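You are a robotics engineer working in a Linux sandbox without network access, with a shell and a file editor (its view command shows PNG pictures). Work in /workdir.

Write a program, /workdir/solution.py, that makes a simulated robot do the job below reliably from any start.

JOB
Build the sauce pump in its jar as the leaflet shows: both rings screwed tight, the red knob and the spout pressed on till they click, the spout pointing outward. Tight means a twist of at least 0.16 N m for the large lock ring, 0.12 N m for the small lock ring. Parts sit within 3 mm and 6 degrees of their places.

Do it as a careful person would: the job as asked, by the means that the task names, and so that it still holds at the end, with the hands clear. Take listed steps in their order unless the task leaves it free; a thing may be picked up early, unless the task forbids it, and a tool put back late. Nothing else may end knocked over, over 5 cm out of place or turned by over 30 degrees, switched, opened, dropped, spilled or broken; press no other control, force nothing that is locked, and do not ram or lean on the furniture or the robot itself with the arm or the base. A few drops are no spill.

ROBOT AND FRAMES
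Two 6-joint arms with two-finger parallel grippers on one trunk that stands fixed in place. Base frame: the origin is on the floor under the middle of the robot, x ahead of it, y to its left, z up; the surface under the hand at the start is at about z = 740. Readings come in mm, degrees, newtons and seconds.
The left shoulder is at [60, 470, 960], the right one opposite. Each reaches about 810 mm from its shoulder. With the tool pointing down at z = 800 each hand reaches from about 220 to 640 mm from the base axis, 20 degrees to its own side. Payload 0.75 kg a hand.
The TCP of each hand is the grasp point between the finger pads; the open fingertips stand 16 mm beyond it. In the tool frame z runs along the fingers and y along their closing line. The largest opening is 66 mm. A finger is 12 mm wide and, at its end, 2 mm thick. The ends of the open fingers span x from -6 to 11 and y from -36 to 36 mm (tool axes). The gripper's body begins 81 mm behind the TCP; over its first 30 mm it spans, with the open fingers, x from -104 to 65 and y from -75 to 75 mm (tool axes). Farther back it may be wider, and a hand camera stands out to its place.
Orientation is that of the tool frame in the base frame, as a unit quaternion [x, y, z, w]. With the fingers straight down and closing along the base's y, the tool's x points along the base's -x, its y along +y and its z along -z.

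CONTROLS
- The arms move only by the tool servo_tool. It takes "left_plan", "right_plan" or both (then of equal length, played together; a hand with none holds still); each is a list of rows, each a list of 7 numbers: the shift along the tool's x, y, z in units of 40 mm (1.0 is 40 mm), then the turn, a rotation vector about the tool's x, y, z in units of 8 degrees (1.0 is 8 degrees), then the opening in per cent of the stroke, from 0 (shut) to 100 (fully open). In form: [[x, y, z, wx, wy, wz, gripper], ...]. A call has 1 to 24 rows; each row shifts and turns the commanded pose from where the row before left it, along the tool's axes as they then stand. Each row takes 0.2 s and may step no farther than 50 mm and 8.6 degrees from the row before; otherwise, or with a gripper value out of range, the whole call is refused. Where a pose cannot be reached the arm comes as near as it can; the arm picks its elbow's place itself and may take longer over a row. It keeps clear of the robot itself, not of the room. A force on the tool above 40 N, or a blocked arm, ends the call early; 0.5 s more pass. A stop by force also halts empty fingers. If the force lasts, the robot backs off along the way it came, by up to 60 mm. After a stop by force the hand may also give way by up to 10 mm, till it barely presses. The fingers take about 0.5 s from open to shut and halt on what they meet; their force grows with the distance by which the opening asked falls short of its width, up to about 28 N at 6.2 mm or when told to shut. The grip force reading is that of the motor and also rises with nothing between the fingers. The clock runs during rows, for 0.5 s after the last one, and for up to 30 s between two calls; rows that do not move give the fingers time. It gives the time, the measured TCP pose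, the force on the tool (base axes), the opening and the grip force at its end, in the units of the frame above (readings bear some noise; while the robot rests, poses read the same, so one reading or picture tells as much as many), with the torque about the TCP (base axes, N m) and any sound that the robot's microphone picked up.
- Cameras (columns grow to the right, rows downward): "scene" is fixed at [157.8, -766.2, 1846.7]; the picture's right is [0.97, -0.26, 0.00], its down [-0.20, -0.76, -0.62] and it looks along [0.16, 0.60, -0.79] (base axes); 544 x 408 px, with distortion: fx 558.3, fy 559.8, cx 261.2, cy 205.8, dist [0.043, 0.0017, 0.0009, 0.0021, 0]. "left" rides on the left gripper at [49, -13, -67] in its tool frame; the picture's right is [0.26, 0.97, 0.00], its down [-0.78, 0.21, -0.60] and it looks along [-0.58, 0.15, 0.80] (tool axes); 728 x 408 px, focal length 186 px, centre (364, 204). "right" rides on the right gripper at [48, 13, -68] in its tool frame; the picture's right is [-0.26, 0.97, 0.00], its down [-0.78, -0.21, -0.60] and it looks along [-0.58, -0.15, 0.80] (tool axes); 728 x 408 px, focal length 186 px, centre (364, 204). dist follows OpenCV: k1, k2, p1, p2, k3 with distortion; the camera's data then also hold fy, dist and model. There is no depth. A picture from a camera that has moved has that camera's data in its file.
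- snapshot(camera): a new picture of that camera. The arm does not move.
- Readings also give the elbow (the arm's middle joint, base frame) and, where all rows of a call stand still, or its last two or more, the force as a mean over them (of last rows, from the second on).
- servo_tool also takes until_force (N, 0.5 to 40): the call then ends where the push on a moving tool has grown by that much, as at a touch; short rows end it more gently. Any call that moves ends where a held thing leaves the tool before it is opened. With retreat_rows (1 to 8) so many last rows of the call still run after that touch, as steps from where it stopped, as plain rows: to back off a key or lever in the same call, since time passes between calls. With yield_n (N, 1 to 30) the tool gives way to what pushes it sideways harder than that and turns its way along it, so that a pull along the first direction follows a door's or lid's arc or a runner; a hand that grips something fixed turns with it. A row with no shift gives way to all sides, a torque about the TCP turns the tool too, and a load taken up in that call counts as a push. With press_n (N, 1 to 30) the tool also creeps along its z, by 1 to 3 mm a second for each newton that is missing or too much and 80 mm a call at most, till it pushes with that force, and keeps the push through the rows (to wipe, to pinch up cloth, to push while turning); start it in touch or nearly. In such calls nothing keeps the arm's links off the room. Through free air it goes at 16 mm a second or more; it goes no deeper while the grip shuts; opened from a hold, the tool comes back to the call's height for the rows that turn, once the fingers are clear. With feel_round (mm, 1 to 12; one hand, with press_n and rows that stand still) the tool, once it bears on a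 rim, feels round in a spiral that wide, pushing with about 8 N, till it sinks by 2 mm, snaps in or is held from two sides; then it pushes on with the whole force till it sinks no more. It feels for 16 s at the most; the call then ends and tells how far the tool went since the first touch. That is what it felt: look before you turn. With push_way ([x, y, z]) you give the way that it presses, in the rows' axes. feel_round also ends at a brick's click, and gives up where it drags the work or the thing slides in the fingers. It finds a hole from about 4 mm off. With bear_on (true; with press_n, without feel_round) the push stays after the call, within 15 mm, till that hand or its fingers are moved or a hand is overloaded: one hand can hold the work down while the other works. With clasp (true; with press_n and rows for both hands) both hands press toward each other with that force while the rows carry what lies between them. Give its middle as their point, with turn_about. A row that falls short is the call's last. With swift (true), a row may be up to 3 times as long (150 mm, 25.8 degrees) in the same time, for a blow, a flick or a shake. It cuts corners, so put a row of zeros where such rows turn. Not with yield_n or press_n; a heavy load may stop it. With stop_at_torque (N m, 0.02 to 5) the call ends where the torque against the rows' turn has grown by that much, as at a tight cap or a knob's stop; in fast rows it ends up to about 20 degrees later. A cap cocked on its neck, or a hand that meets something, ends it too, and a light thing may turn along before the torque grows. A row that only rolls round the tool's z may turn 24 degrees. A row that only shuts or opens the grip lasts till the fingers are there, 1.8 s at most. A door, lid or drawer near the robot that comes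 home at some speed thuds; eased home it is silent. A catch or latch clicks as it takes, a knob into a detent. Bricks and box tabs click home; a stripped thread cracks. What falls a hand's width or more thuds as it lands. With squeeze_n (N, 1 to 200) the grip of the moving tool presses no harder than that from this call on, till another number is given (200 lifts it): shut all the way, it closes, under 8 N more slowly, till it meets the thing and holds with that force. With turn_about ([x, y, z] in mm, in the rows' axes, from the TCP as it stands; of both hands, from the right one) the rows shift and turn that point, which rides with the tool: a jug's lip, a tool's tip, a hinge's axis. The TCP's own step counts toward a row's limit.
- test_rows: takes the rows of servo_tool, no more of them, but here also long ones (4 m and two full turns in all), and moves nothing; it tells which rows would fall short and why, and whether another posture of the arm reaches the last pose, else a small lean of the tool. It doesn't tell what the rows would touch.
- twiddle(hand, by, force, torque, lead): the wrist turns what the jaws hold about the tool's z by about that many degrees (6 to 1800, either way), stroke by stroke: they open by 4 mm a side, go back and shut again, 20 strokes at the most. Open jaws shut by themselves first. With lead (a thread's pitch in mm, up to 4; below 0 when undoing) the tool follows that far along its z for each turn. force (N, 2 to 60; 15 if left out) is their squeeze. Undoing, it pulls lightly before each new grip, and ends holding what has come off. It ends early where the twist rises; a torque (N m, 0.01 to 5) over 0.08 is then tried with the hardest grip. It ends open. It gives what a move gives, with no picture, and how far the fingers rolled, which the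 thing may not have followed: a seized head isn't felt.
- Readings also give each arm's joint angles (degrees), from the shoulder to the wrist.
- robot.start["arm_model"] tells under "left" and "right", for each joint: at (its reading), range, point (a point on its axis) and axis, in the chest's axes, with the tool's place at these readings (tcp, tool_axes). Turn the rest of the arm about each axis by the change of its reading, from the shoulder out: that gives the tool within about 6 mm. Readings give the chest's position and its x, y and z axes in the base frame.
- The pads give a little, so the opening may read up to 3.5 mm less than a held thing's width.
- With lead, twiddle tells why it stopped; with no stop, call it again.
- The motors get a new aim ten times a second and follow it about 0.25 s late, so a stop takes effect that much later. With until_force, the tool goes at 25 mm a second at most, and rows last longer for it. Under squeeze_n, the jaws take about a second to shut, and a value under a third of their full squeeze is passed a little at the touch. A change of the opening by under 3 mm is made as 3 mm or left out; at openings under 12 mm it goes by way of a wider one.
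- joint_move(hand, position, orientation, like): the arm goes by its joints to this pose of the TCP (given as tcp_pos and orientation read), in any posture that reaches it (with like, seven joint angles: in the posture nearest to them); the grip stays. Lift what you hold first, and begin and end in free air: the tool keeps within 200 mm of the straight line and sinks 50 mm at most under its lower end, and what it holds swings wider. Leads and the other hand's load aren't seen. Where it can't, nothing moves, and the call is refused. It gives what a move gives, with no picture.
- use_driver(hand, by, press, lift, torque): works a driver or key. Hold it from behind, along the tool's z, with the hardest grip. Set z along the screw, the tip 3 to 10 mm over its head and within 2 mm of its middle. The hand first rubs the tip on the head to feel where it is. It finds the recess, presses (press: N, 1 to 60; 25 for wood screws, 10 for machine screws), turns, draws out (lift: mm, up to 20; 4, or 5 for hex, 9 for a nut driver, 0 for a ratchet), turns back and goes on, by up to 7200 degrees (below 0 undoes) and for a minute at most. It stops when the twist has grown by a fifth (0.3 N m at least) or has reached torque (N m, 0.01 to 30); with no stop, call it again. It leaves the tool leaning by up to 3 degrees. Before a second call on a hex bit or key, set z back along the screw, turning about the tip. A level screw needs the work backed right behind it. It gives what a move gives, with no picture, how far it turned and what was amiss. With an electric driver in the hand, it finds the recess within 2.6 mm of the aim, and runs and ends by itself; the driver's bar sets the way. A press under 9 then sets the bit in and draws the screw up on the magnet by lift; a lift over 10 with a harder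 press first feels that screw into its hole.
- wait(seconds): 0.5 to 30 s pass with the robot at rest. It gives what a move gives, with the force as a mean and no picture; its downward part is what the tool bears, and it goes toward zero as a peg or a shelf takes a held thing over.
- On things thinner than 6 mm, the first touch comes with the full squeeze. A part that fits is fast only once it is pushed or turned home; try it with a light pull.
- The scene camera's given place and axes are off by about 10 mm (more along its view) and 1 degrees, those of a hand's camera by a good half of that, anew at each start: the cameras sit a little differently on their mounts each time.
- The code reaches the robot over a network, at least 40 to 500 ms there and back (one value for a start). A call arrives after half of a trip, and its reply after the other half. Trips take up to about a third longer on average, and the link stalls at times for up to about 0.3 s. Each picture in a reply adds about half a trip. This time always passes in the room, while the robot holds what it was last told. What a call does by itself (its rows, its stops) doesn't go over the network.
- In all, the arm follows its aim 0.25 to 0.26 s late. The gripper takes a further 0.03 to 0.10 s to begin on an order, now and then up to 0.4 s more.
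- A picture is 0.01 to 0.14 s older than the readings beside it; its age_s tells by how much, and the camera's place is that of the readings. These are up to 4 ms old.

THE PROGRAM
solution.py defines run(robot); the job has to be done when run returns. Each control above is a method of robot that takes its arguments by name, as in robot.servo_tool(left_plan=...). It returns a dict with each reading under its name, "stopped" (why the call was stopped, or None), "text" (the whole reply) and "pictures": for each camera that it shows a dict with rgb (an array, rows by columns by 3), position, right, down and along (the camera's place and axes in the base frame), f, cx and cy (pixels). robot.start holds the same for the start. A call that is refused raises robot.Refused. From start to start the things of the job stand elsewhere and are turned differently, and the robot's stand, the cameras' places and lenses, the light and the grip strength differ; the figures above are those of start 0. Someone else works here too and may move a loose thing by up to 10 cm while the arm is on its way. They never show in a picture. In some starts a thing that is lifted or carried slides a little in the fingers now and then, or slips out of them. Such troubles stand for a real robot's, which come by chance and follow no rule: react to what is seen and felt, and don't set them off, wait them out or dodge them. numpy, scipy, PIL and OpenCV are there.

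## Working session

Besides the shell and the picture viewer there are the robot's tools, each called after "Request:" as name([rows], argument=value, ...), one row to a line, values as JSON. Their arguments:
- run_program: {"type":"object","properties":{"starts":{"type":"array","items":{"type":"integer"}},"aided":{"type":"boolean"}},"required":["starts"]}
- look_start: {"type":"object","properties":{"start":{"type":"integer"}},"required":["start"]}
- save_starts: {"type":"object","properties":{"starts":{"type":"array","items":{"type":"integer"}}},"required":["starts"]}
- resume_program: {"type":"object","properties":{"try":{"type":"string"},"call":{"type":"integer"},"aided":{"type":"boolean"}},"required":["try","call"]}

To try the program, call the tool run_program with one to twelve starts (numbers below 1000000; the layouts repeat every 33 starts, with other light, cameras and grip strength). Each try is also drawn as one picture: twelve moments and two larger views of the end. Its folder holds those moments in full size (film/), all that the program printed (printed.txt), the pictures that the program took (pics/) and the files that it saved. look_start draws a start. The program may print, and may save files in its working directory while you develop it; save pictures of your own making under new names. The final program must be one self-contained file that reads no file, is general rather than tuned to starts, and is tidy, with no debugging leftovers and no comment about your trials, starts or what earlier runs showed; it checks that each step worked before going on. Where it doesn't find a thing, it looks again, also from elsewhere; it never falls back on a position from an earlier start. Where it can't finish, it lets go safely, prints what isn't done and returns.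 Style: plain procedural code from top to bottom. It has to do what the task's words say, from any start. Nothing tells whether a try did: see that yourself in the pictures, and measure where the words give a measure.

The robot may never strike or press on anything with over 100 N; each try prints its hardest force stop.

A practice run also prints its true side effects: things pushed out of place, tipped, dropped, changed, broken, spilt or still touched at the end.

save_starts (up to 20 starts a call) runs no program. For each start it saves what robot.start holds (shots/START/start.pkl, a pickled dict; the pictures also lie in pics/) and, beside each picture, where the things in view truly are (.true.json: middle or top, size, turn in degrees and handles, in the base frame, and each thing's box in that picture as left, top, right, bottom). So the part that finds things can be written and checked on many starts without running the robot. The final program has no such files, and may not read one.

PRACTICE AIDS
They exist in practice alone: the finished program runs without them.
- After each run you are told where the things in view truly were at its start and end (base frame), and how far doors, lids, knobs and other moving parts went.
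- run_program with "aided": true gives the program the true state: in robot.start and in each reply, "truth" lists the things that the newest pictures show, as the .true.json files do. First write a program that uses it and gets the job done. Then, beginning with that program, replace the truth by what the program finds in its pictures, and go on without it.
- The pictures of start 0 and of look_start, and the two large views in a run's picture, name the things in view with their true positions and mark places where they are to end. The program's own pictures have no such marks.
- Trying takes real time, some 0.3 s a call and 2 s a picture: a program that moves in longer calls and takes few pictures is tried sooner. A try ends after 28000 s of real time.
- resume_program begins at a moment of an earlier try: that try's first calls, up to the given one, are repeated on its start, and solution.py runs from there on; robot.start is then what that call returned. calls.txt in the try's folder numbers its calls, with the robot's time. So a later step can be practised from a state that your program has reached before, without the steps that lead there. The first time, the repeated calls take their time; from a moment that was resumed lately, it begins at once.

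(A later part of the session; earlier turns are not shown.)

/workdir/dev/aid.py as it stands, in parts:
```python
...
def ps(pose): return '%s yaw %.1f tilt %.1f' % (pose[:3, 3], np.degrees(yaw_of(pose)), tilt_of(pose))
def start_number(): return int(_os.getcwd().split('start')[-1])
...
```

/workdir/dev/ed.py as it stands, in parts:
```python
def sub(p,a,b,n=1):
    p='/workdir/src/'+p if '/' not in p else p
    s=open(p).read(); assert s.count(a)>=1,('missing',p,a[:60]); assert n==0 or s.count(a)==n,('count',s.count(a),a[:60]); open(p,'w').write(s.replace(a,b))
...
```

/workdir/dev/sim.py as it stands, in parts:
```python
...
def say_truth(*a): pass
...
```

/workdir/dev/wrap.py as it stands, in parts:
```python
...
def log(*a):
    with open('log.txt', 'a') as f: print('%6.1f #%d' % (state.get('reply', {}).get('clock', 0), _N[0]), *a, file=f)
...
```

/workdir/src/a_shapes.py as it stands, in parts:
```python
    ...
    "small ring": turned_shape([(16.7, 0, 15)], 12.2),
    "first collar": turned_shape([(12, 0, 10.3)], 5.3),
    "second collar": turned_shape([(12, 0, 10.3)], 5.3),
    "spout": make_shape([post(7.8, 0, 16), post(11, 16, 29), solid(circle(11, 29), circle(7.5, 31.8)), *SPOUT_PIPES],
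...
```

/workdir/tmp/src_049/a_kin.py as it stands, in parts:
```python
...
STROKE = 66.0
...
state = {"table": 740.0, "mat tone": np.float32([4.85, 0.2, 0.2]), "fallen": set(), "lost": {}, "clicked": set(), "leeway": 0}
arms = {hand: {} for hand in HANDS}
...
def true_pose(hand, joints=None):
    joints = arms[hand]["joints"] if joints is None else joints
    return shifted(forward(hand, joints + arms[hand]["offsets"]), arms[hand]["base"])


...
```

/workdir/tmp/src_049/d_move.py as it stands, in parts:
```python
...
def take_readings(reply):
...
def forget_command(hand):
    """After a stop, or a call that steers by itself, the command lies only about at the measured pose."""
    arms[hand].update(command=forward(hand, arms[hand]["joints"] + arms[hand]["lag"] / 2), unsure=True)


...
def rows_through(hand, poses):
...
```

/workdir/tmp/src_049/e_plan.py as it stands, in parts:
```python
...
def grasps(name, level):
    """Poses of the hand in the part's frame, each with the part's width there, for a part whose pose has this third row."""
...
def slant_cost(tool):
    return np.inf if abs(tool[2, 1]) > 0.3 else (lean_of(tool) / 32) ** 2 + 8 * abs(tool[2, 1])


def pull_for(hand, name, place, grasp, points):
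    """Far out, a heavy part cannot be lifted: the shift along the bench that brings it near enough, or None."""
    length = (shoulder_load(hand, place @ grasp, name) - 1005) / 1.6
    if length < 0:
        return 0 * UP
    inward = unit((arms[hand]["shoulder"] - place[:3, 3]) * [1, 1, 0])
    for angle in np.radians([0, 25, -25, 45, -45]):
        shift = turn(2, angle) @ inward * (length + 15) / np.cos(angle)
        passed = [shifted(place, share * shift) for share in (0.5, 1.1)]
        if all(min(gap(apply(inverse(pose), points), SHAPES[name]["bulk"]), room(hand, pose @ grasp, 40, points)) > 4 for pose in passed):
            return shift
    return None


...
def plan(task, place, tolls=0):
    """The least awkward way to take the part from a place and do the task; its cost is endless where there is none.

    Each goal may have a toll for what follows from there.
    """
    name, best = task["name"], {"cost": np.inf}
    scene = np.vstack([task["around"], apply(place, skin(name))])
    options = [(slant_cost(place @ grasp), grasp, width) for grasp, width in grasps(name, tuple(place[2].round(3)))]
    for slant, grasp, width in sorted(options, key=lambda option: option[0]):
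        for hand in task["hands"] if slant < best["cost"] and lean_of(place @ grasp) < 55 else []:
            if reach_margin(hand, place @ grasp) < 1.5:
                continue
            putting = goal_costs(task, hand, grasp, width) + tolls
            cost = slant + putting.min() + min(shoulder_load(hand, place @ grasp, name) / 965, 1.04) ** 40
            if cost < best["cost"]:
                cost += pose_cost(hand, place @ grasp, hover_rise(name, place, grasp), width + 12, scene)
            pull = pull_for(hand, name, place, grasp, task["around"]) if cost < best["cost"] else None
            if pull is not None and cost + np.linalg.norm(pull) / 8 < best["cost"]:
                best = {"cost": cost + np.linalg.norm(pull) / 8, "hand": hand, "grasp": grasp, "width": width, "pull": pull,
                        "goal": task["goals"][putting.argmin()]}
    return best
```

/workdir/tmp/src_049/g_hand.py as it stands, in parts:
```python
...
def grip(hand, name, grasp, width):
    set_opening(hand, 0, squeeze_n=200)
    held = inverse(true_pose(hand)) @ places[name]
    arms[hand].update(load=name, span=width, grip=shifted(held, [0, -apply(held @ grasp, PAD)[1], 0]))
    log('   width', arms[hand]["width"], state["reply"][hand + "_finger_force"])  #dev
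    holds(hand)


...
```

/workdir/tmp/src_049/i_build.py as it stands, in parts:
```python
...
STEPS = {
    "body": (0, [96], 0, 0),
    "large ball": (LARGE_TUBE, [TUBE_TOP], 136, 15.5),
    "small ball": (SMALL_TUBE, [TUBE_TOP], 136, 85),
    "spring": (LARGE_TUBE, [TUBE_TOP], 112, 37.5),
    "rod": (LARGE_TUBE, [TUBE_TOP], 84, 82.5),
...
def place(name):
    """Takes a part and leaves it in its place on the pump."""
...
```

```bash
cd /workdir/dev; cat > _e.py <<'E'
from ed import *
sub('e_plan.py','''def pull_for(''','''def swing_cost(name, grasp):
    """The body's weight lies beside its large tube, so it swings in fingers that close across its length."""
    return (abs(grasp[1, 1]) / 0.46) ** 4 if name == "body" else 0


def pull_for(''')
sub('e_plan.py','''[(slant_cost(place @ grasp), grasp, width) for grasp, width in grasps(name, tuple(place[2].round(3)))]''','''[(slant_cost(place @ grasp) + swing_cost(name, grasp), grasp, width)
               for grasp, width in grasps(name, tuple(place[2].round(3)))]''')
E
python _e.py; cat sim.py; cat par.sh build.sh wrap.py
```

```text
"""kinematic dry run of the whole plan on cached layouts"""
exec(open("/workdir/dev/offl.py").read())
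import traceback
cv2.setNumThreads(1)
TAG=['']; LOG=[]; VERB='-v' in sys.argv
def log(*a):
    if a and str(a[0]).split()[0] in ('PICK','PARK','SLIDE','STATION','RELAY','SCREW','PRESS'):
        LOG.append(a)
        if VERB: print(*a)
def say_truth(*a): pass
def checkpoint(*a): pass
def say_gate(*a): pass
PLAY=PLAY*0; SAG=SAG*0; STIFFNESS=STIFFNESS*1e6
def send(commands,**o):
    for h,p in commands.items():
        arms[h]['command']=p[-1]; arms[h]['joints']=joints_for(h,p[-1]); arms[h]['lag']=np.zeros(6)
        if arms[h]['load']: places[arms[h]['load']]=true_pose(h)@arms[h]['grip']
        else: arms[h]['width']=arms[h]['opening'] or 3
    return 'torque' if 'stop_at_torque' in o else None
def look(h): return {'things':{}}
def sighted(h,n): return 0
def holds(h): arms[h]['width']=arms[h]['span']
def refit_load(*a): pass
def refit(*a): return 1
def refit_pump(*a): return 1,100
def seen_inside(n): return True
def in_fingers(h): return True
def stroke(h,n,a): return 1000,True
def press_home(h): state['clicked'].add(arms[h]['load'])
def search(*a): pass
def renew_command(h): pass
def draw(s):
    im=np.full((330,620,3),255,np.uint8); f=lambda p:np.column_stack([310-p[:,1]/2,330-(p[:,0]-160)/2]).astype(int)
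    def dots(p,c):
        q=f(p); q=q[(q>=0).all(1)&(q<[620,330]).all(1)]; im[q[:,1],q[:,0]]=c
    dots(state['clutter'],(150,150,150)); g=make_scan([],(160,820),(-620,620),2)['grid'].reshape(-1,3); dots(g[abs(mat_margin(g))<1.2],(0,160,0))
    for n,P in places.items():
        dots(apply(P,skin(n)),(255,0,0) if n=='jar' else (0,0,255) if 'block' in n else (0,0,0))
        if n not in built: cv2.putText(im,''.join(w[:2] for w in n.split()),tuple(f(P[None,:3,3])[0]+[6,-6]),0,.35,(160,0,160),1)
    cv2.imwrite(f'/workdir/tmp/sim_{s}.png',im[...,::-1]); pickle.dump((dict(places),list(built)),open(f'/workdir/tmp/sim_{s}.pkl','wb'))
for s in [int(a) for a in sys.argv[1:] if a.isdigit()]:
    det(s); state['table']=np.median([p[2,3] for n,p in places.items() if n!='spout']); LOG.clear(); state['reply']={h+k:np.zeros(3) for h in HANDS for k in('_moment','_finger_force')}; state['reply']['heard']='snap'; t=time.time(); err=''
    for h in HANDS: arms[h]['lag']=np.zeros(6)
    try:
        for n in STEPS:
            place(n)
            if n in TIGHT: screw(n)
            if n=='spout': press_on(n)
    except Exception as e:
        err='FAIL '+repr(e)+' at '+TAG[0]
        draw(s)
        if VERB or not isinstance(e,RuntimeError): traceback.print_exc()
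    print(s,'%.0fs'%(time.time()-t),places['jar'][:2,3].round(),'parks',[a[1] for a in LOG if a[0]=='PARK'],'relays',[a[1] for a in LOG if a[0]=='RELAY'],'arcs',[a[3] for a in LOG if a[0]=='SCREW'],
          'hard',[(a[1],a[3][5:]) for a in LOG if a[0]=='PICK' and float(a[3][5:])>17],err,flush=True)
#!/bin/sh
# par.sh script starts... : runs on two cores
export OMP_NUM_THREADS=1 OPENBLAS_NUM_THREADS=1
s=$1; shift; cd /workdir; echo "$@" | tr ' ' '\n' | xargs -P2 -n1 python3 $s 2>&1 | sort -n -s -k1,1
#!/bin/sh
cd /workdir; cat src/[a-y]_*.py dev/wrap.py dev/aid.py "$1" > solution.py; python3 -m py_compile solution.py
import pickle as _pk, time as _time, traceback as _tb
np.set_printoptions(precision=2, suppress=True, linewidth=200)
def log(*a):
    with open('log.txt', 'a') as f: print('%6.1f #%d' % (state.get('reply', {}).get('clock', 0), _N[0]), *a, file=f)
_N = [0]; _T = {}; TAG = ['']
def _keep(r, name, kw):
    d = dict(r); d['tag'] = TAG[0]; d['call'] = (name, kw); d['n'] = _N[0]
    d['arms'] = {h: {k: v for k, v in arms[h].items() } for h in HANDS}; d['places'] = dict(places); d['built'] = list(built)
    with open('rec.pkl', 'ab') as f: _pk.dump(d, f)
    seen = set()
    for t in r.get('truth') or []:
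        n = t['name'] + (' 2' if t['name'] in seen else ''); seen.add(t['name']); _T[n] = t
class _Proxy:
    def __init__(s, robot):
        s._r = robot; s.start = robot.start; s.Refused = robot.Refused; _keep(robot.start, 'start', {})
    def __getattr__(s, name):
        def call(**kw):
            r = getattr(s._r, name)(**kw); _N[0] += 1; _keep(r, name, kw)
            extra = [l for l in r['text'].split('\n') if l and not l.startswith(('stops so far', 'left_', 'right_', 'clock', 'chest', 'left joints', 'right joints'))]
            if name != 'snapshot' and (extra or r['stopped']): log('   >>', name, r['stopped'], extra)
            return r
        return call
main = run
def run(robot):
    t = _time.time()
    try: main(_Proxy(robot))
    except Exception:
        log(_tb.format_exc()); print(_tb.format_exc().splitlines()[-1][:200])
    log('real time', round(_time.time() - t))
```

```bash
cd /workdir/dev; python - <<'E'
s=open('sim.py').read()
s=s.replace("def say_truth(*a): pass\n","def say_truth(*a): pass\nBG=[]; _grip=grip\ndef grip(h,n,g,w):\n    if n=='body': BG.append(round(np.degrees(np.arcsin(min(1,abs(g[1,1]))))))\n    return _grip(h,n,g,w)\n")
s=s.replace("LOG.clear();","LOG.clear(); BG.clear();").replace("'arcs',","'body',BG,'arcs',")
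open('sim.py','w').write(s)
E
./par.sh dev/sim.py $(seq 99 131) | cut -c1-230
```

```text
Still running in the background as job /tmp/bash_jobs.1000/8914f80b040e (pid 12842).
```

```bash
cat /tmp/bash_jobs.1000/8914f80b040e/stdout | sed 's/first collar/c1/g; s/second collar/c2/g; s/large /L/g; s/small /s/g' | tr -d "'" | cut -c1-200
```

```text
99 29s [327.  61.] parks [] relays [] body [15] arcs [320, 240] hard [(spout, 17.8)] 
100 36s [354.  96.] parks [sring, sball] relays [] body [0] arcs [320, 150] hard [] 
101 77s [ 420. -279.] parks [body, spring, rod, lid] relays [body, spring, rod, lid, sring] body [15, 30] arcs [320, 140] hard [(body, 43.6), (body, 31.7), (lid, 18.6), (sring, 18.7), (
102 56s [294.  48.] parks [spout, c1, sball, c2] relays [] body [0] arcs [320, 250] hard [] 
103 46s [318.  12.] parks [lid, c1, spout] relays [spout] body [30] arcs [320, 260] hard [(spout, 28.4)] 
104 47s [318. -24.] parks [knob, c2, spout] relays [spout] body [30] arcs [320, 260] hard [(spout, 27.5)] 
105 53s [354.  36.] parks [lid, c1, sball, lid, spout] relays [lid, spout] body [15] arcs [320, 190] hard [(lid, 17.2), (spout, 29.6), (spout, 21.0)] 
106 38s [342.   0.] parks [c2, sball, spout] relays [spout] body [15] arcs [320, 270] hard [(spout, 22.6)] 
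107 54s [270.  48.] parks [bush, spout] relays [spout] body [15] arcs [320, 140] hard [(spout, 22.2)] 
108 45s [318.  24.] parks [lid, bush, sring, Lball, sball, lid] relays [lid] body [15] arcs [320, 260] hard [(lid, 21.1), (spout, 26.8)] 
109 37s [330.   0.] parks [knob, Lball, lid] relays [lid] body [30] arcs [320, 260] hard [(lid, 22.0)] 
110 42s [318.  60.] parks [lid, knob] relays [] body [15] arcs [320, 140] hard [(body, 19.3)] 
111 55s [354.  36.] parks [lid, knob, sring, c2, spout] relays [spout] body [0] arcs [320, 180] hard [(spout, 25.5), (spout, 20.8)] 
112 37s [318. -24.] parks [knob] relays [] body [15] arcs [320, 260] hard [(spout, 18.4)] 
113 57s [318.  12.] parks [lid, Lball, spout] relays [spout] body [15] arcs [320, 260] hard [(spout, 23.9)] 
114 58s [330.  12.] parks [knob, c2, Lball, lid, spout] relays [lid, spout] body [15] arcs [320, 270] hard [(body, 20.6), (lid, 21.6), (spout, 23.4)] 
115 49s [318.  12.] parks [lid, body, c1] relays [] body [15, 0] arcs [320, 260] hard [] 
116 38s [306.  96.] parks [Lball] relays [] body [0] arcs [320, 200] hard [(spout, 18.7)] 
117 37s [414. 192.] parks [lid, Lring] relays [Lring] body [15] arcs [320, 130] hard [(spout, 21.1)] 
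118 44s [330. -12.] parks [bush, c1, lid] relays [lid] body [0] arcs [320, 260] hard [(lid, 28.8), (c2, 18.1)] 
119 44s [342.  48.] parks [spout, bush, c2] relays [] body [0] arcs [320, 250] hard [] 
120 54s [366.   0.] parks [lid, c2, spout] relays [spout] body [0] arcs [320, 250] hard [(body, 28.3), (spout, 32.8)] 
121 55s [294. -36.] parks [Lring, spring, sball] relays [] body [15] arcs [320, 220] hard [] 
122 34s [342.  72.] parks [knob, sball] relays [] body [0] arcs [320, 170] hard [(spout, 20.8)] 
123 99s [330.  12.] parks [c2, sball, spout, lid] relays [Lball, lid, sring] body [15] arcs [320, 270] hard [(lid, 20.6), (Lring, 18.1)] 
124 50s [318.   0.] parks [c2, Lball, sball] relays [] body [0] arcs [320, 270] hard [] 
125 53s [270.   0.] parks [Lring, bush] relays [] body [0] arcs [320, 260] hard [(lid, 17.6)] 
126 50s [366.  12.] parks [lid, knob, c1, lid] relays [lid] body [0] arcs [320, 260] hard [(lid, 20.9)] 
127 44s [318.   0.] parks [spring, c2] relays [] body [15] arcs [320, 250] hard [(body, 25.1), (lid, 18.2), (spout, 23.4)] 
128 59s [330.  24.] parks [lid, knob, bush, c2, lid] relays [lid] body [45] arcs [320, 260] hard [(body, 17.2), (lid, 22.4)] 
129 54s [306. -24.] parks [lid, body] relays [] body [15, 0] arcs [320, 170] hard [] 
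130 52s [366.  12.] parks [lid, knob, bush, c1, c2, lid] relays [lid] body [15] arcs [320, 260] hard [(body, 28.1), (lid, 21.4)] 
131 41s [318.  12.] parks [lid, lid] relays [lid] body [15] arcs [320, 260] hard [(spout, 22.7)] 
```

```bash
cd /workdir/dev; sed -i 's|(abs(grasp\[1, 1\]) / 0.46) \*\* 4|(abs(grasp[1, 1]) / 0.6) ** 6|' ../src/e_plan.py; grep -n "0.6) \*\* 6" ../src/e_plan.py; cat aid.py | head -60; cat > e23.py <<'E'
# practice only: drops injected into the carry of some parts
_send = send; _pick = pick; _rng = np.random.default_rng(start_number()); ARMED = []
_order = [n for n in STEPS if n != 'second collar']
VICTIMS = {_order[(start_number() + 3 * k) % 12] for k in range(4)}
def pick(name, way):
    ok = _pick(name, way)
    if ok and name in VICTIMS:
        VICTIMS.discard(name); ARMED[:] = [way['hand']]
    return ok
def send(commands, **options):
    if ARMED and ARMED[0] in commands and arms[ARMED[0]]['load'] and not options:
        hand = ARMED[0]; rows = rows_through(hand, commands[hand])[:24]
        if len(rows) >= 4:
            ARMED.clear(); k = int(_rng.integers(1, min(12, len(rows) - 2)))
            for r in rows[k:]: r[6] = min(100.0, 100 * (arms[hand]['width'] + 4.5) / STROKE)
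            take_readings(state['robot'].servo_tool(**{hand + '_plan': rows[:k + 2]})); forget_command(hand)
            log('INJECTED DROP', arms[hand]['load'], 'row', k, 'of', len(rows), ps(true_pose(hand)))
            take_readings(state['robot'].wait(seconds=0.5))
            return 'the held thing left the tool (injected)'
    return _send(commands, **options)
E
./build.sh dev/e23.py; for s in 133 134 135 136 137 138; do python -c "
o=['body','Lball','sball','spring','rod','lid','bush','Lring','sring','c1','spout','knob'];print($s,[o[($s+3*k)%12] for k in range(4)])"; done
```

```text
182:    return (abs(grasp[1, 1]) / 0.6) ** 6 if name == "body" else 0
import os as _os
NAMES = {'pump jar': 'jar', 'pump body': 'body', 'large valve ball': 'large ball', 'small valve ball': 'small ball', 'pump spring': 'spring',
         'piston rod': 'rod', 'pump lid': 'lid', 'guide bush': 'bush', 'portion collar': 'first collar', 'portion collar 2': 'second collar',
         'large lock ring': 'large ring', 'small lock ring': 'small ring', 'plunger knob': 'knob', 'pump spout': 'spout'}
def truth_places(T):
    clutter = [np.zeros((0, 3))]
    for n, t in T.items():
        c = np.array(t['centre'], float); yaw = np.radians(t['yaw'])
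        if n in NAMES:
            m = NAMES[n]
            places[m] = upright(c[0], c[1], 740, 0 if m in ROUND else yaw)
            if m == 'spout':
                R = turn(2, yaw) @ turn(0, np.radians(t['tilt'])); places[m] = make_pose(c - R @ [31, 0, 33], R)
        elif max(t['size']) < 200:
            g = np.stack(np.meshgrid(*[np.linspace(-s / 2, s / 2, int(s / 8) + 2) for s in t['size']]), -1).reshape(-1, 3)
            clutter.append(apply(upright(*c, yaw), g))
    state['clutter'] = np.vstack(clutter)
def checkpoint(tag=''):
    d = ({k: v for k, v in state.items() if k != 'robot'}, arms, places, built)
    _pk.dump(d, open('ck_%d.pkl' % _N[0], 'wb')); log('CHECKPOINT', tag)
def restore(robot, path):
    s, a, p, b = _pk.load(open(path, 'rb')); state.update(s); state['robot'] = robot
    for h in HANDS: arms[h].update(a[h])
    places.update(p); built.extend(b); _N[0] = int(path.split('_')[-1][:-4])
def say_truth(*names):
    for n, m in NAMES.items():
        if m in names and n in _T: log('      truth', m, _T[n]['centre'], 'yaw', _T[n]['yaw'], 'tilt', _T[n]['tilt'])
def ps(pose): return '%s yaw %.1f tilt %.1f' % (pose[:3, 3], np.degrees(yaw_of(pose)), tilt_of(pose))
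def start_number(): return int(_os.getcwd().split('start')[-1])
def cached_survey(robot):
    s = start_number()
    V, T, A = _pk.load(open('/workdir/tmp/sv_%d.pkl' % s, 'rb'))
    p, _, state['clutter'], state['mat'], state['mat tone'] = _pk.load(open('/workdir/tmp/det_%d.pkl' % s, 'rb'))
    for h in HANDS: arms[h].update(A[h]); arms[h].update(_pk.load(open('/workdir/tmp/cmd.pkl', 'rb'))[s][h])
    places.update(p); state.update(robot=robot, view=V[0]); _T.update(T); _N[0] = 46
    state['table'] = np.median([places[n][2, 3] for n in ROUND])
    take_readings(robot.start if 'clock' in robot.start else robot.wait(seconds=0.5))
def truth_of(m):
    ts = [_T[n] for n in _T if NAMES.get(n) == m or 'collar' in m and 'collar' in n]
    return min(ts, key=lambda t: np.linalg.norm(t['centre'] - middle_of(m))) if ts else None
def say_truth(*names):
    for m in names:
        t = truth_of(m) if m in places else next((_T[n] for n in _T if NAMES.get(n) == m), None)
        if t: log('      truth', m, t['centre'], 'yaw', t['yaw'], 'tilt', t['tilt'])
def say_gate(name, hand, gate):
    t, b = truth_of(name), truth_of('body' if built else 'jar')
    if not (t and b): return log('   GATE', name, gate)
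    B = upright(*b['centre'][:2], 756, np.radians(b['yaw']))
    if np.cos(yaw_of(B) - yaw_of(pump_frame())) < 0: B = B @ upright(0, 0, 0, np.pi)
    m = apply(inverse(pump_frame()) @ places[name], (31, 0, 33) if name == 'spout' else SHAPES[name]['middle'])
    e = np.array(t['centre']) - apply(B, m); y = unit(true_pose(hand)[:3, 1] * [1, 1, 0])
    log('   GATE', name, gate, 'err', np.array([e @ np.cross(y, UP), e @ y, e[2]]), 'tilt', t['tilt'], 'lean %.0f' % (lean_of(true_pose(hand)) * -np.sign(true_pose(hand)[2, 0])))
133 ['Lball', 'rod', 'Lring', 'spout']
134 ['sball', 'lid', 'sring', 'knob']
135 ['spring', 'bush', 'c1', 'body']
136 ['rod', 'Lring', 'spout', 'Lball']
137 ['lid', 'sring', 'knob', 'sball']
138 ['bush', 'c1', 'body', 'spring']
```

Request:
run_program(starts=[133,134,135,136,137,138], aided=true)

```text
start 133: the program ran to its end; ended at 1059 s after 727 calls; force stops 0; side effects: none; picture: runs/050_start133/film.png
truly, at the start (base frame, mm): pump jar middle [552.0, 119.0, 796.0], turned -8.0 degrees; pump body middle [492.0, 304.0, 806.0], turned 130.0 degrees; large valve ball middle [274.0, 25.0, 749.0], turned -22.0 degrees; small valve ball middle [344.0, 131.0, 747.0], turned 34.0 degrees; pump spring middle [534.0, 497.0, 762.0], turned -32.0 degrees; piston rod middle [467.0, 440.0, 798.0], turned 73.0 degrees; pump lid middle [341.0, 247.0, 751.0], turned -176.0 degrees; guide bush middle [590.0, 319.0, 751.0], turned 125.0 degrees; portion collar middle [569.0, 215.0, 745.0], turned -167.0 degrees; portion collar middle [467.0, -39.0, 745.0], turned -139.0 degrees; large lock ring middle [390.0, -156.0, 754.0], turned 15.0 degrees; small lock ring middle [354.0, 53.0, 747.0], turned -144.0 degrees; plunger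 knob middle [431.0, -225.0, 751.0], turned -82.0 degrees; pump spout middle [351.0, -60.0, 751.0], turned -103.0 degrees; drying block middle [555.0, -120.0, 750.0], turned -90.0 degrees
truly, at the end (base frame, mm): pump jar middle [357.0, 99.0, 796.0], turned -7.0 degrees; pump body middle [357.0, 99.0, 822.0], turned -9.0 degrees; pump lid middle [357.0, 99.0, 857.0], turned -8.0 degrees; guide bush middle [327.0, 103.0, 892.0], turned 6.0 degrees; portion collar middle [327.0, 103.0, 909.0], turned -116.0 degrees; portion collar middle [327.0, 103.0, 920.0], turned -116.0 degrees; large lock ring middle [327.0, 103.0, 882.0], turned 20.0 degrees; small lock ring middle [393.0, 93.0, 876.0], turned 175.0 degrees; plunger knob middle [328.0, 104.0, 953.0], turned -118.0 degrees; pump spout middle [423.0, 88.0, 905.0], turned -9.0 degrees; end knob middle [390.0, 530.0, 750.0], turned 90.0 degrees; wooden grip middle [480.0, 510.0, 780.0], turned 90.0 degrees; heat guard middle [410.0, 620.0, 747.0], turned 90.0 degrees; three-armed stem middle [562.0, 610.0, 812.0], turned -90.0 degrees; drip tray middle [540.0, -635.0, 750.0], turned -90.0 degrees; knurled nut middle [345.0, 750.0, 747.0], turned 90.0 degrees
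the left hand was stopped: the held thing left the tool (injected)
the left hand was stopped: the held thing left the tool (injected)
the right hand was stopped: the held thing left the tool (injected)
the left hand was stopped: the held thing left the tool (injected)
The pump is built.

start 134: the program ran to its end; ended at 1009 s after 602 calls; force stops 0; side effects: none; picture: runs/050_start134/film.png
truly, at the start (base frame, mm): pump jar middle [420.0, -275.0, 796.0], turned 0.0 degrees; pump body middle [630.0, 218.0, 806.0], turned -119.0 degrees; large valve ball middle [310.0, -124.0, 749.0], turned 103.0 degrees; small valve ball middle [382.0, -4.0, 747.0], turned 173.0 degrees; pump spring middle [499.0, 367.0, 762.0], turned -110.0 degrees; piston rod middle [443.0, 363.0, 798.0], turned 122.0 degrees; pump lid middle [487.0, 206.0, 751.0], turned -99.0 degrees; guide bush middle [365.0, 114.0, 751.0], turned 23.0 degrees; portion collar middle [388.0, 170.0, 745.0], turned 94.0 degrees; portion collar middle [481.0, -184.0, 745.0], turned 86.0 degrees; large lock ring middle [555.0, 41.0, 754.0], turned 54.0 degrees; small lock ring middle [617.0, -54.0, 747.0], turned -78.0 degrees; plunger knob middle [434.0, 62.0, 751.0], turned -109.0 degrees; pump spout middle [487.0, -93.0, 751.0], turned -33.0 degrees; drying block middle [605.0, -170.0, 750.0], turned -90.0 degrees
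truly, at the end (base frame, mm): pump jar middle [420.0, -275.0, 796.0], turned 0.0 degrees; pump body middle [421.0, -275.0, 822.0], turned -2.0 degrees; piston rod middle [391.0, -275.0, 896.0], turned 60.0 degrees; pump lid middle [421.0, -275.0, 857.0], turned 0.0 degrees; guide bush middle [391.0, -275.0, 892.0], turned -86.0 degrees; portion collar middle [388.0, 170.0, 745.0], turned 94.0 degrees; portion collar middle [481.0, -184.0, 745.0], turned 86.0 degrees; large lock ring middle [391.0, -274.0, 882.0], turned 84.0 degrees; small lock ring middle [617.0, -54.0, 747.0], turned -78.0 degrees; plunger knob middle [434.0, 62.0, 751.0], turned -109.0 degrees; pump spout middle [487.0, -93.0, 751.0], turned -33.0 degrees; wooden grip middle [530.0, 460.0, 780.0], turned 90.0 degrees
the body is not to be seen
the body is not where it was set down
the right hand was stopped: the held thing left the tool (injected)
the left hand was stopped: the held thing left the tool (injected)
the right hand was stopped: stopped in row 7 (right hand): the held thing left the tool; the commanded pose is now the measured one
the right hand was stopped: stopped in row 5 (right hand): the held thing left the tool; the commanded pose is now the measured one
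the small ring cannot be picked up
the small ring cannot be picked up
the small ring cannot be picked up
the small ring cannot be picked up
the small ring cannot be picked up
the small ring cannot be picked up
Stopped (too many mishaps). Not fitted: small ring, first collar, second collar, spout, knob.

start 135: the program ran to its end; ended at 600 s after 353 calls; force stops 0; side effects: none; picture: runs/050_start135/film.png
truly, at the start (base frame, mm): pump jar middle [517.0, 24.0, 796.0], turned 75.0 degrees; pump body middle [526.0, 247.0, 806.0], turned 18.0 degrees; large valve ball middle [561.0, -177.0, 749.0], turned -23.0 degrees; small valve ball middle [281.0, 21.0, 758.0], turned -63.0 degrees; pump spring middle [610.0, 334.0, 762.0], turned -87.0 degrees; piston rod middle [422.0, 239.0, 798.0], turned 117.0 degrees; pump lid middle [316.0, 263.0, 751.0], turned -89.0 degrees; guide bush middle [340.0, 391.0, 751.0], turned 6.0 degrees; portion collar middle [363.0, -19.0, 745.0], turned -62.0 degrees; portion collar middle [291.0, 22.0, 745.0], turned 160.0 degrees; large lock ring middle [422.0, -255.0, 754.0], turned -16.0 degrees; small lock ring middle [370.0, -83.0, 747.0], turned 12.0 degrees; plunger knob middle [326.0, -274.0, 751.0], turned -38.0 degrees; pump spout middle [376.0, 80.0, 751.0], turned -98.0 degrees; drying block middle [505.0, -170.0, 750.0], turned -90.0 degrees; wooden grip middle [430.0, 460.0, 780.0], turned 90.0 degrees
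truly, at the end (base frame, mm): pump jar middle [283.0, 48.0, 796.0], turned 75.0 degrees; pump body middle [283.0, 49.0, 822.0], turned -105.0 degrees; pump spring middle [421.0, 311.0, 753.0], turned -147.0 degrees; piston rod middle [422.0, 239.0, 798.0], turned 117.0 degrees; pump lid middle [316.0, 263.0, 751.0], turned -89.0 degrees; guide bush middle [340.0, 391.0, 751.0], turned 6.0 degrees; portion collar middle [346.0, -102.0, 745.0], turned -49.0 degrees; portion collar middle [363.0, -211.0, 745.0], turned 71.0 degrees; large lock ring middle [422.0, -255.0, 754.0], turned -16.0 degrees; small lock ring middle [370.0, -83.0, 747.0], turned 12.0 degrees; plunger knob middle [326.0, -274.0, 751.0], turned -38.0 degrees; pump spout middle [289.0, -166.0, 751.0], turned 59.0 degrees; wooden grip middle [430.0, 460.0, 780.0], turned 90.0 degrees; end knob middle [340.0, 480.0, 750.0], turned 90.0 degrees; heat guard middle [360.0, 570.0, 747.0], turned 90.0 degrees; three-armed stem middle [512.0, 560.0, 812.0], turned -90.0 degrees
the right hand was stopped: the held thing left the tool (injected)
the left hand was stopped: the held thing left the tool (injected)
the left hand was stopped: the held thing left the tool (injected)
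the spring cannot be picked up
the spring cannot be picked up
the spring cannot be picked up
the spring cannot be picked up
the spring cannot be picked up
Stopped (too many mishaps). Not fitted: spring, rod, lid, bush, large ring, small ring, first collar, second collar, spout, knob.

start 136: the program ran to its end; ended at 1280 s after 734 calls; force stops 0; side effects: none; picture: runs/050_start136/film.png
truly, at the start (base frame, mm): pump jar middle [448.0, -56.0, 796.0], turned -86.0 degrees; pump body middle [588.0, 223.0, 806.0], turned 172.0 degrees; large valve ball middle [492.0, -177.0, 749.0], turned 134.0 degrees; small valve ball middle [606.0, -313.0, 747.0], turned 139.0 degrees; pump spring middle [385.0, 298.0, 762.0], turned 57.0 degrees; piston rod middle [491.0, 252.0, 798.0], turned 119.0 degrees; pump lid middle [365.0, 140.0, 751.0], turned -91.0 degrees; guide bush middle [409.0, -182.0, 751.0], turned -166.0 degrees; portion collar middle [501.0, 74.0, 745.0], turned 53.0 degrees; portion collar middle [318.0, -62.0, 745.0], turned -90.0 degrees; large lock ring middle [639.0, -102.0, 754.0], turned 3.0 degrees; small lock ring middle [602.0, -160.0, 747.0], turned 90.0 degrees; plunger knob middle [337.0, -174.0, 751.0], turned 143.0 degrees; pump spout middle [579.0, 50.0, 751.0], turned 84.0 degrees; wooden grip middle [480.0, 360.0, 780.0], turned 90.0 degrees; end knob middle [390.0, 380.0, 750.0], turned 90.0 degrees
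truly, at the end (base frame, mm): pump jar middle [321.0, 14.0, 796.0], turned -86.0 degrees; pump body middle [321.0, 13.0, 822.0], turned 93.0 degrees; large valve ball middle [353.0, 21.0, 765.0], turned -175.0 degrees; pump spring middle [385.0, 298.0, 762.0], turned 57.0 degrees; piston rod middle [491.0, 252.0, 798.0], turned 119.0 degrees; pump lid middle [305.0, 213.0, 751.0], turned -90.0 degrees; guide bush middle [409.0, -182.0, 751.0], turned -166.0 degrees; portion collar middle [501.0, 74.0, 745.0], turned 53.0 degrees; portion collar middle [379.0, -269.0, 745.0], turned 90.0 degrees; plunger knob middle [337.0, -174.0, 751.0], turned 143.0 degrees; pump spout middle [579.0, 50.0, 751.0], turned 84.0 degrees; end knob middle [390.0, 380.0, 750.0], turned 90.0 degrees; wooden grip middle [480.0, 360.0, 780.0], turned 90.0 degrees; heat guard middle [410.0, 470.0, 747.0], turned 90.0 degrees; three-armed stem middle [567.0, 467.0, 812.0], turned -90.0 degrees; drying block middle [555.0, -270.0, 750.0], turned -90.0 degrees
the right hand was stopped: the held thing left the tool (injected)
the large ball is not to be seen
the large ball is not to be seen
the large ball cannot be picked up
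the large ball cannot be picked up
the large ball cannot be picked up
Stopped (too many mishaps). Not fitted: large ball, small ball, spring, rod, lid, bush, large ring, small ring, first collar, second collar, spout, knob.

start 137: the program ran to its end; ended at 1144 s after 794 calls; force stops 0; side effects: none; picture: runs/050_start137/film.png
truly, at the start (base frame, mm): pump jar middle [485.0, -20.0, 796.0], turned -90.0 degrees; pump body middle [605.0, 145.0, 806.0], turned -76.0 degrees; large valve ball middle [550.0, -38.0, 749.0], turned -169.0 degrees; small valve ball middle [284.0, -218.0, 747.0], turned -153.0 degrees; pump spring middle [629.0, -48.0, 762.0], turned 132.0 degrees; piston rod middle [507.0, 285.0, 798.0], turned 59.0 degrees; pump lid middle [357.0, 162.0, 751.0], turned -76.0 degrees; guide bush middle [512.0, 144.0, 751.0], turned -2.0 degrees; portion collar middle [506.0, -300.0, 745.0], turned -42.0 degrees; portion collar middle [343.0, -4.0, 745.0], turned -89.0 degrees; large lock ring middle [420.0, -219.0, 754.0], turned -95.0 degrees; small lock ring middle [403.0, -140.0, 747.0], turned -172.0 degrees; plunger knob middle [312.0, -73.0, 751.0], turned 172.0 degrees; pump spout middle [732.0, -301.0, 751.0], turned -138.0 degrees; drying block middle [606.0, -196.0, 750.0], turned -89.0 degrees; wooden grip middle [480.0, 410.0, 780.0], turned 90.0 degrees
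truly, at the end (base frame, mm): pump jar middle [326.0, -12.0, 796.0], turned -93.0 degrees; pump body middle [326.0, -12.0, 822.0], turned -95.0 degrees; pump lid middle [326.0, -12.0, 857.0], turned -94.0 degrees; guide bush middle [328.0, 18.0, 892.0], turned -13.0 degrees; portion collar middle [328.0, 18.0, 920.0], turned 25.0 degrees; portion collar middle [328.0, 18.0, 909.0], turned -67.0 degrees; large lock ring middle [328.0, 17.0, 882.0], turned -130.0 degrees; small lock ring middle [323.0, -48.0, 876.0], turned -145.0 degrees; plunger knob middle [328.0, 18.0, 953.0], turned 160.0 degrees; pump spout middle [321.0, -79.0, 905.0], turned -94.0 degrees; end knob middle [390.0, 430.0, 750.0], turned 90.0 degrees; wooden grip middle [480.0, 410.0, 780.0], turned 90.0 degrees; heat guard middle [410.0, 520.0, 747.0], turned 90.0 degrees; knurled nut middle [345.0, 650.0, 747.0], turned 90.0 degrees; three-armed stem middle [562.0, 510.0, 812.0], turned -90.0 degrees; drying block middle [606.0, -196.0, 750.0], turned -89.0 degrees
the right hand was stopped: the held thing left the tool (injected)
the right hand was stopped: the held thing left the tool (injected)
the left hand was stopped: the held thing left the tool (injected)
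the right hand was stopped: the held thing left the tool (injected)
the knob does not sit right
The pump is built.

start 138: the program ran to its end; ended at 1239 s after 798 calls; force stops 0; side effects: none; picture: runs/050_start138/film.png
truly, at the start (base frame, mm): pump jar middle [539.0, -39.0, 796.0], turned -157.0 degrees; pump body middle [593.0, 221.0, 806.0], turned 99.0 degrees; large valve ball middle [600.0, -151.0, 749.0], turned 27.0 degrees; small valve ball middle [295.0, -47.0, 747.0], turned -45.0 degrees; pump spring middle [567.0, 333.0, 762.0], turned -136.0 degrees; piston rod middle [519.0, 254.0, 798.0], turned 70.0 degrees; pump lid middle [362.0, 188.0, 751.0], turned -87.0 degrees; guide bush middle [297.0, -120.0, 751.0], turned -39.0 degrees; portion collar middle [477.0, 111.0, 745.0], turned -109.0 degrees; portion collar middle [397.0, -67.0, 745.0], turned 8.0 degrees; large lock ring middle [456.0, -175.0, 754.0], turned -95.0 degrees; small lock ring middle [333.0, -227.0, 747.0], turned 144.0 degrees; plunger knob middle [399.0, -250.0, 751.0], turned -90.0 degrees; pump spout middle [663.0, -261.0, 751.0], turned 24.0 degrees; drying block middle [555.0, -220.0, 750.0], turned -90.0 degrees
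truly, at the end (base frame, mm): pump jar middle [339.0, 58.0, 796.0], turned -157.0 degrees; pump body middle [339.0, 57.0, 822.0], turned -158.0 degrees; piston rod middle [367.0, 68.0, 896.0], turned 77.0 degrees; pump lid middle [339.0, 58.0, 857.0], turned -158.0 degrees; guide bush middle [366.0, 67.0, 892.0], turned -170.0 degrees; portion collar middle [367.0, 67.0, 920.0], turned -27.0 degrees; portion collar middle [366.0, 68.0, 909.0], turned -22.0 degrees; large lock ring middle [367.0, 68.0, 882.0], turned -132.0 degrees; small lock ring middle [305.0, 44.0, 876.0], turned 86.0 degrees; plunger knob middle [367.0, 68.0, 953.0], turned -127.0 degrees; pump spout middle [276.0, 33.0, 905.0], turned -159.0 degrees; end knob middle [390.0, 430.0, 750.0], turned 90.0 degrees; wooden grip middle [480.0, 410.0, 780.0], turned 90.0 degrees; heat guard middle [410.0, 520.0, 747.0], turned 90.0 degrees; three-armed stem middle [562.0, 510.0, 812.0], turned -90.0 degrees; knurled nut middle [345.0, 650.0, 747.0], turned 90.0 degrees
the right hand was stopped: the held thing left the tool (injected)
the left hand was stopped: the held thing left the tool (injected)
the left hand was stopped: the held thing left the tool (injected)
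the right hand was stopped: the held thing left the tool (injected)
The pump is built.
```

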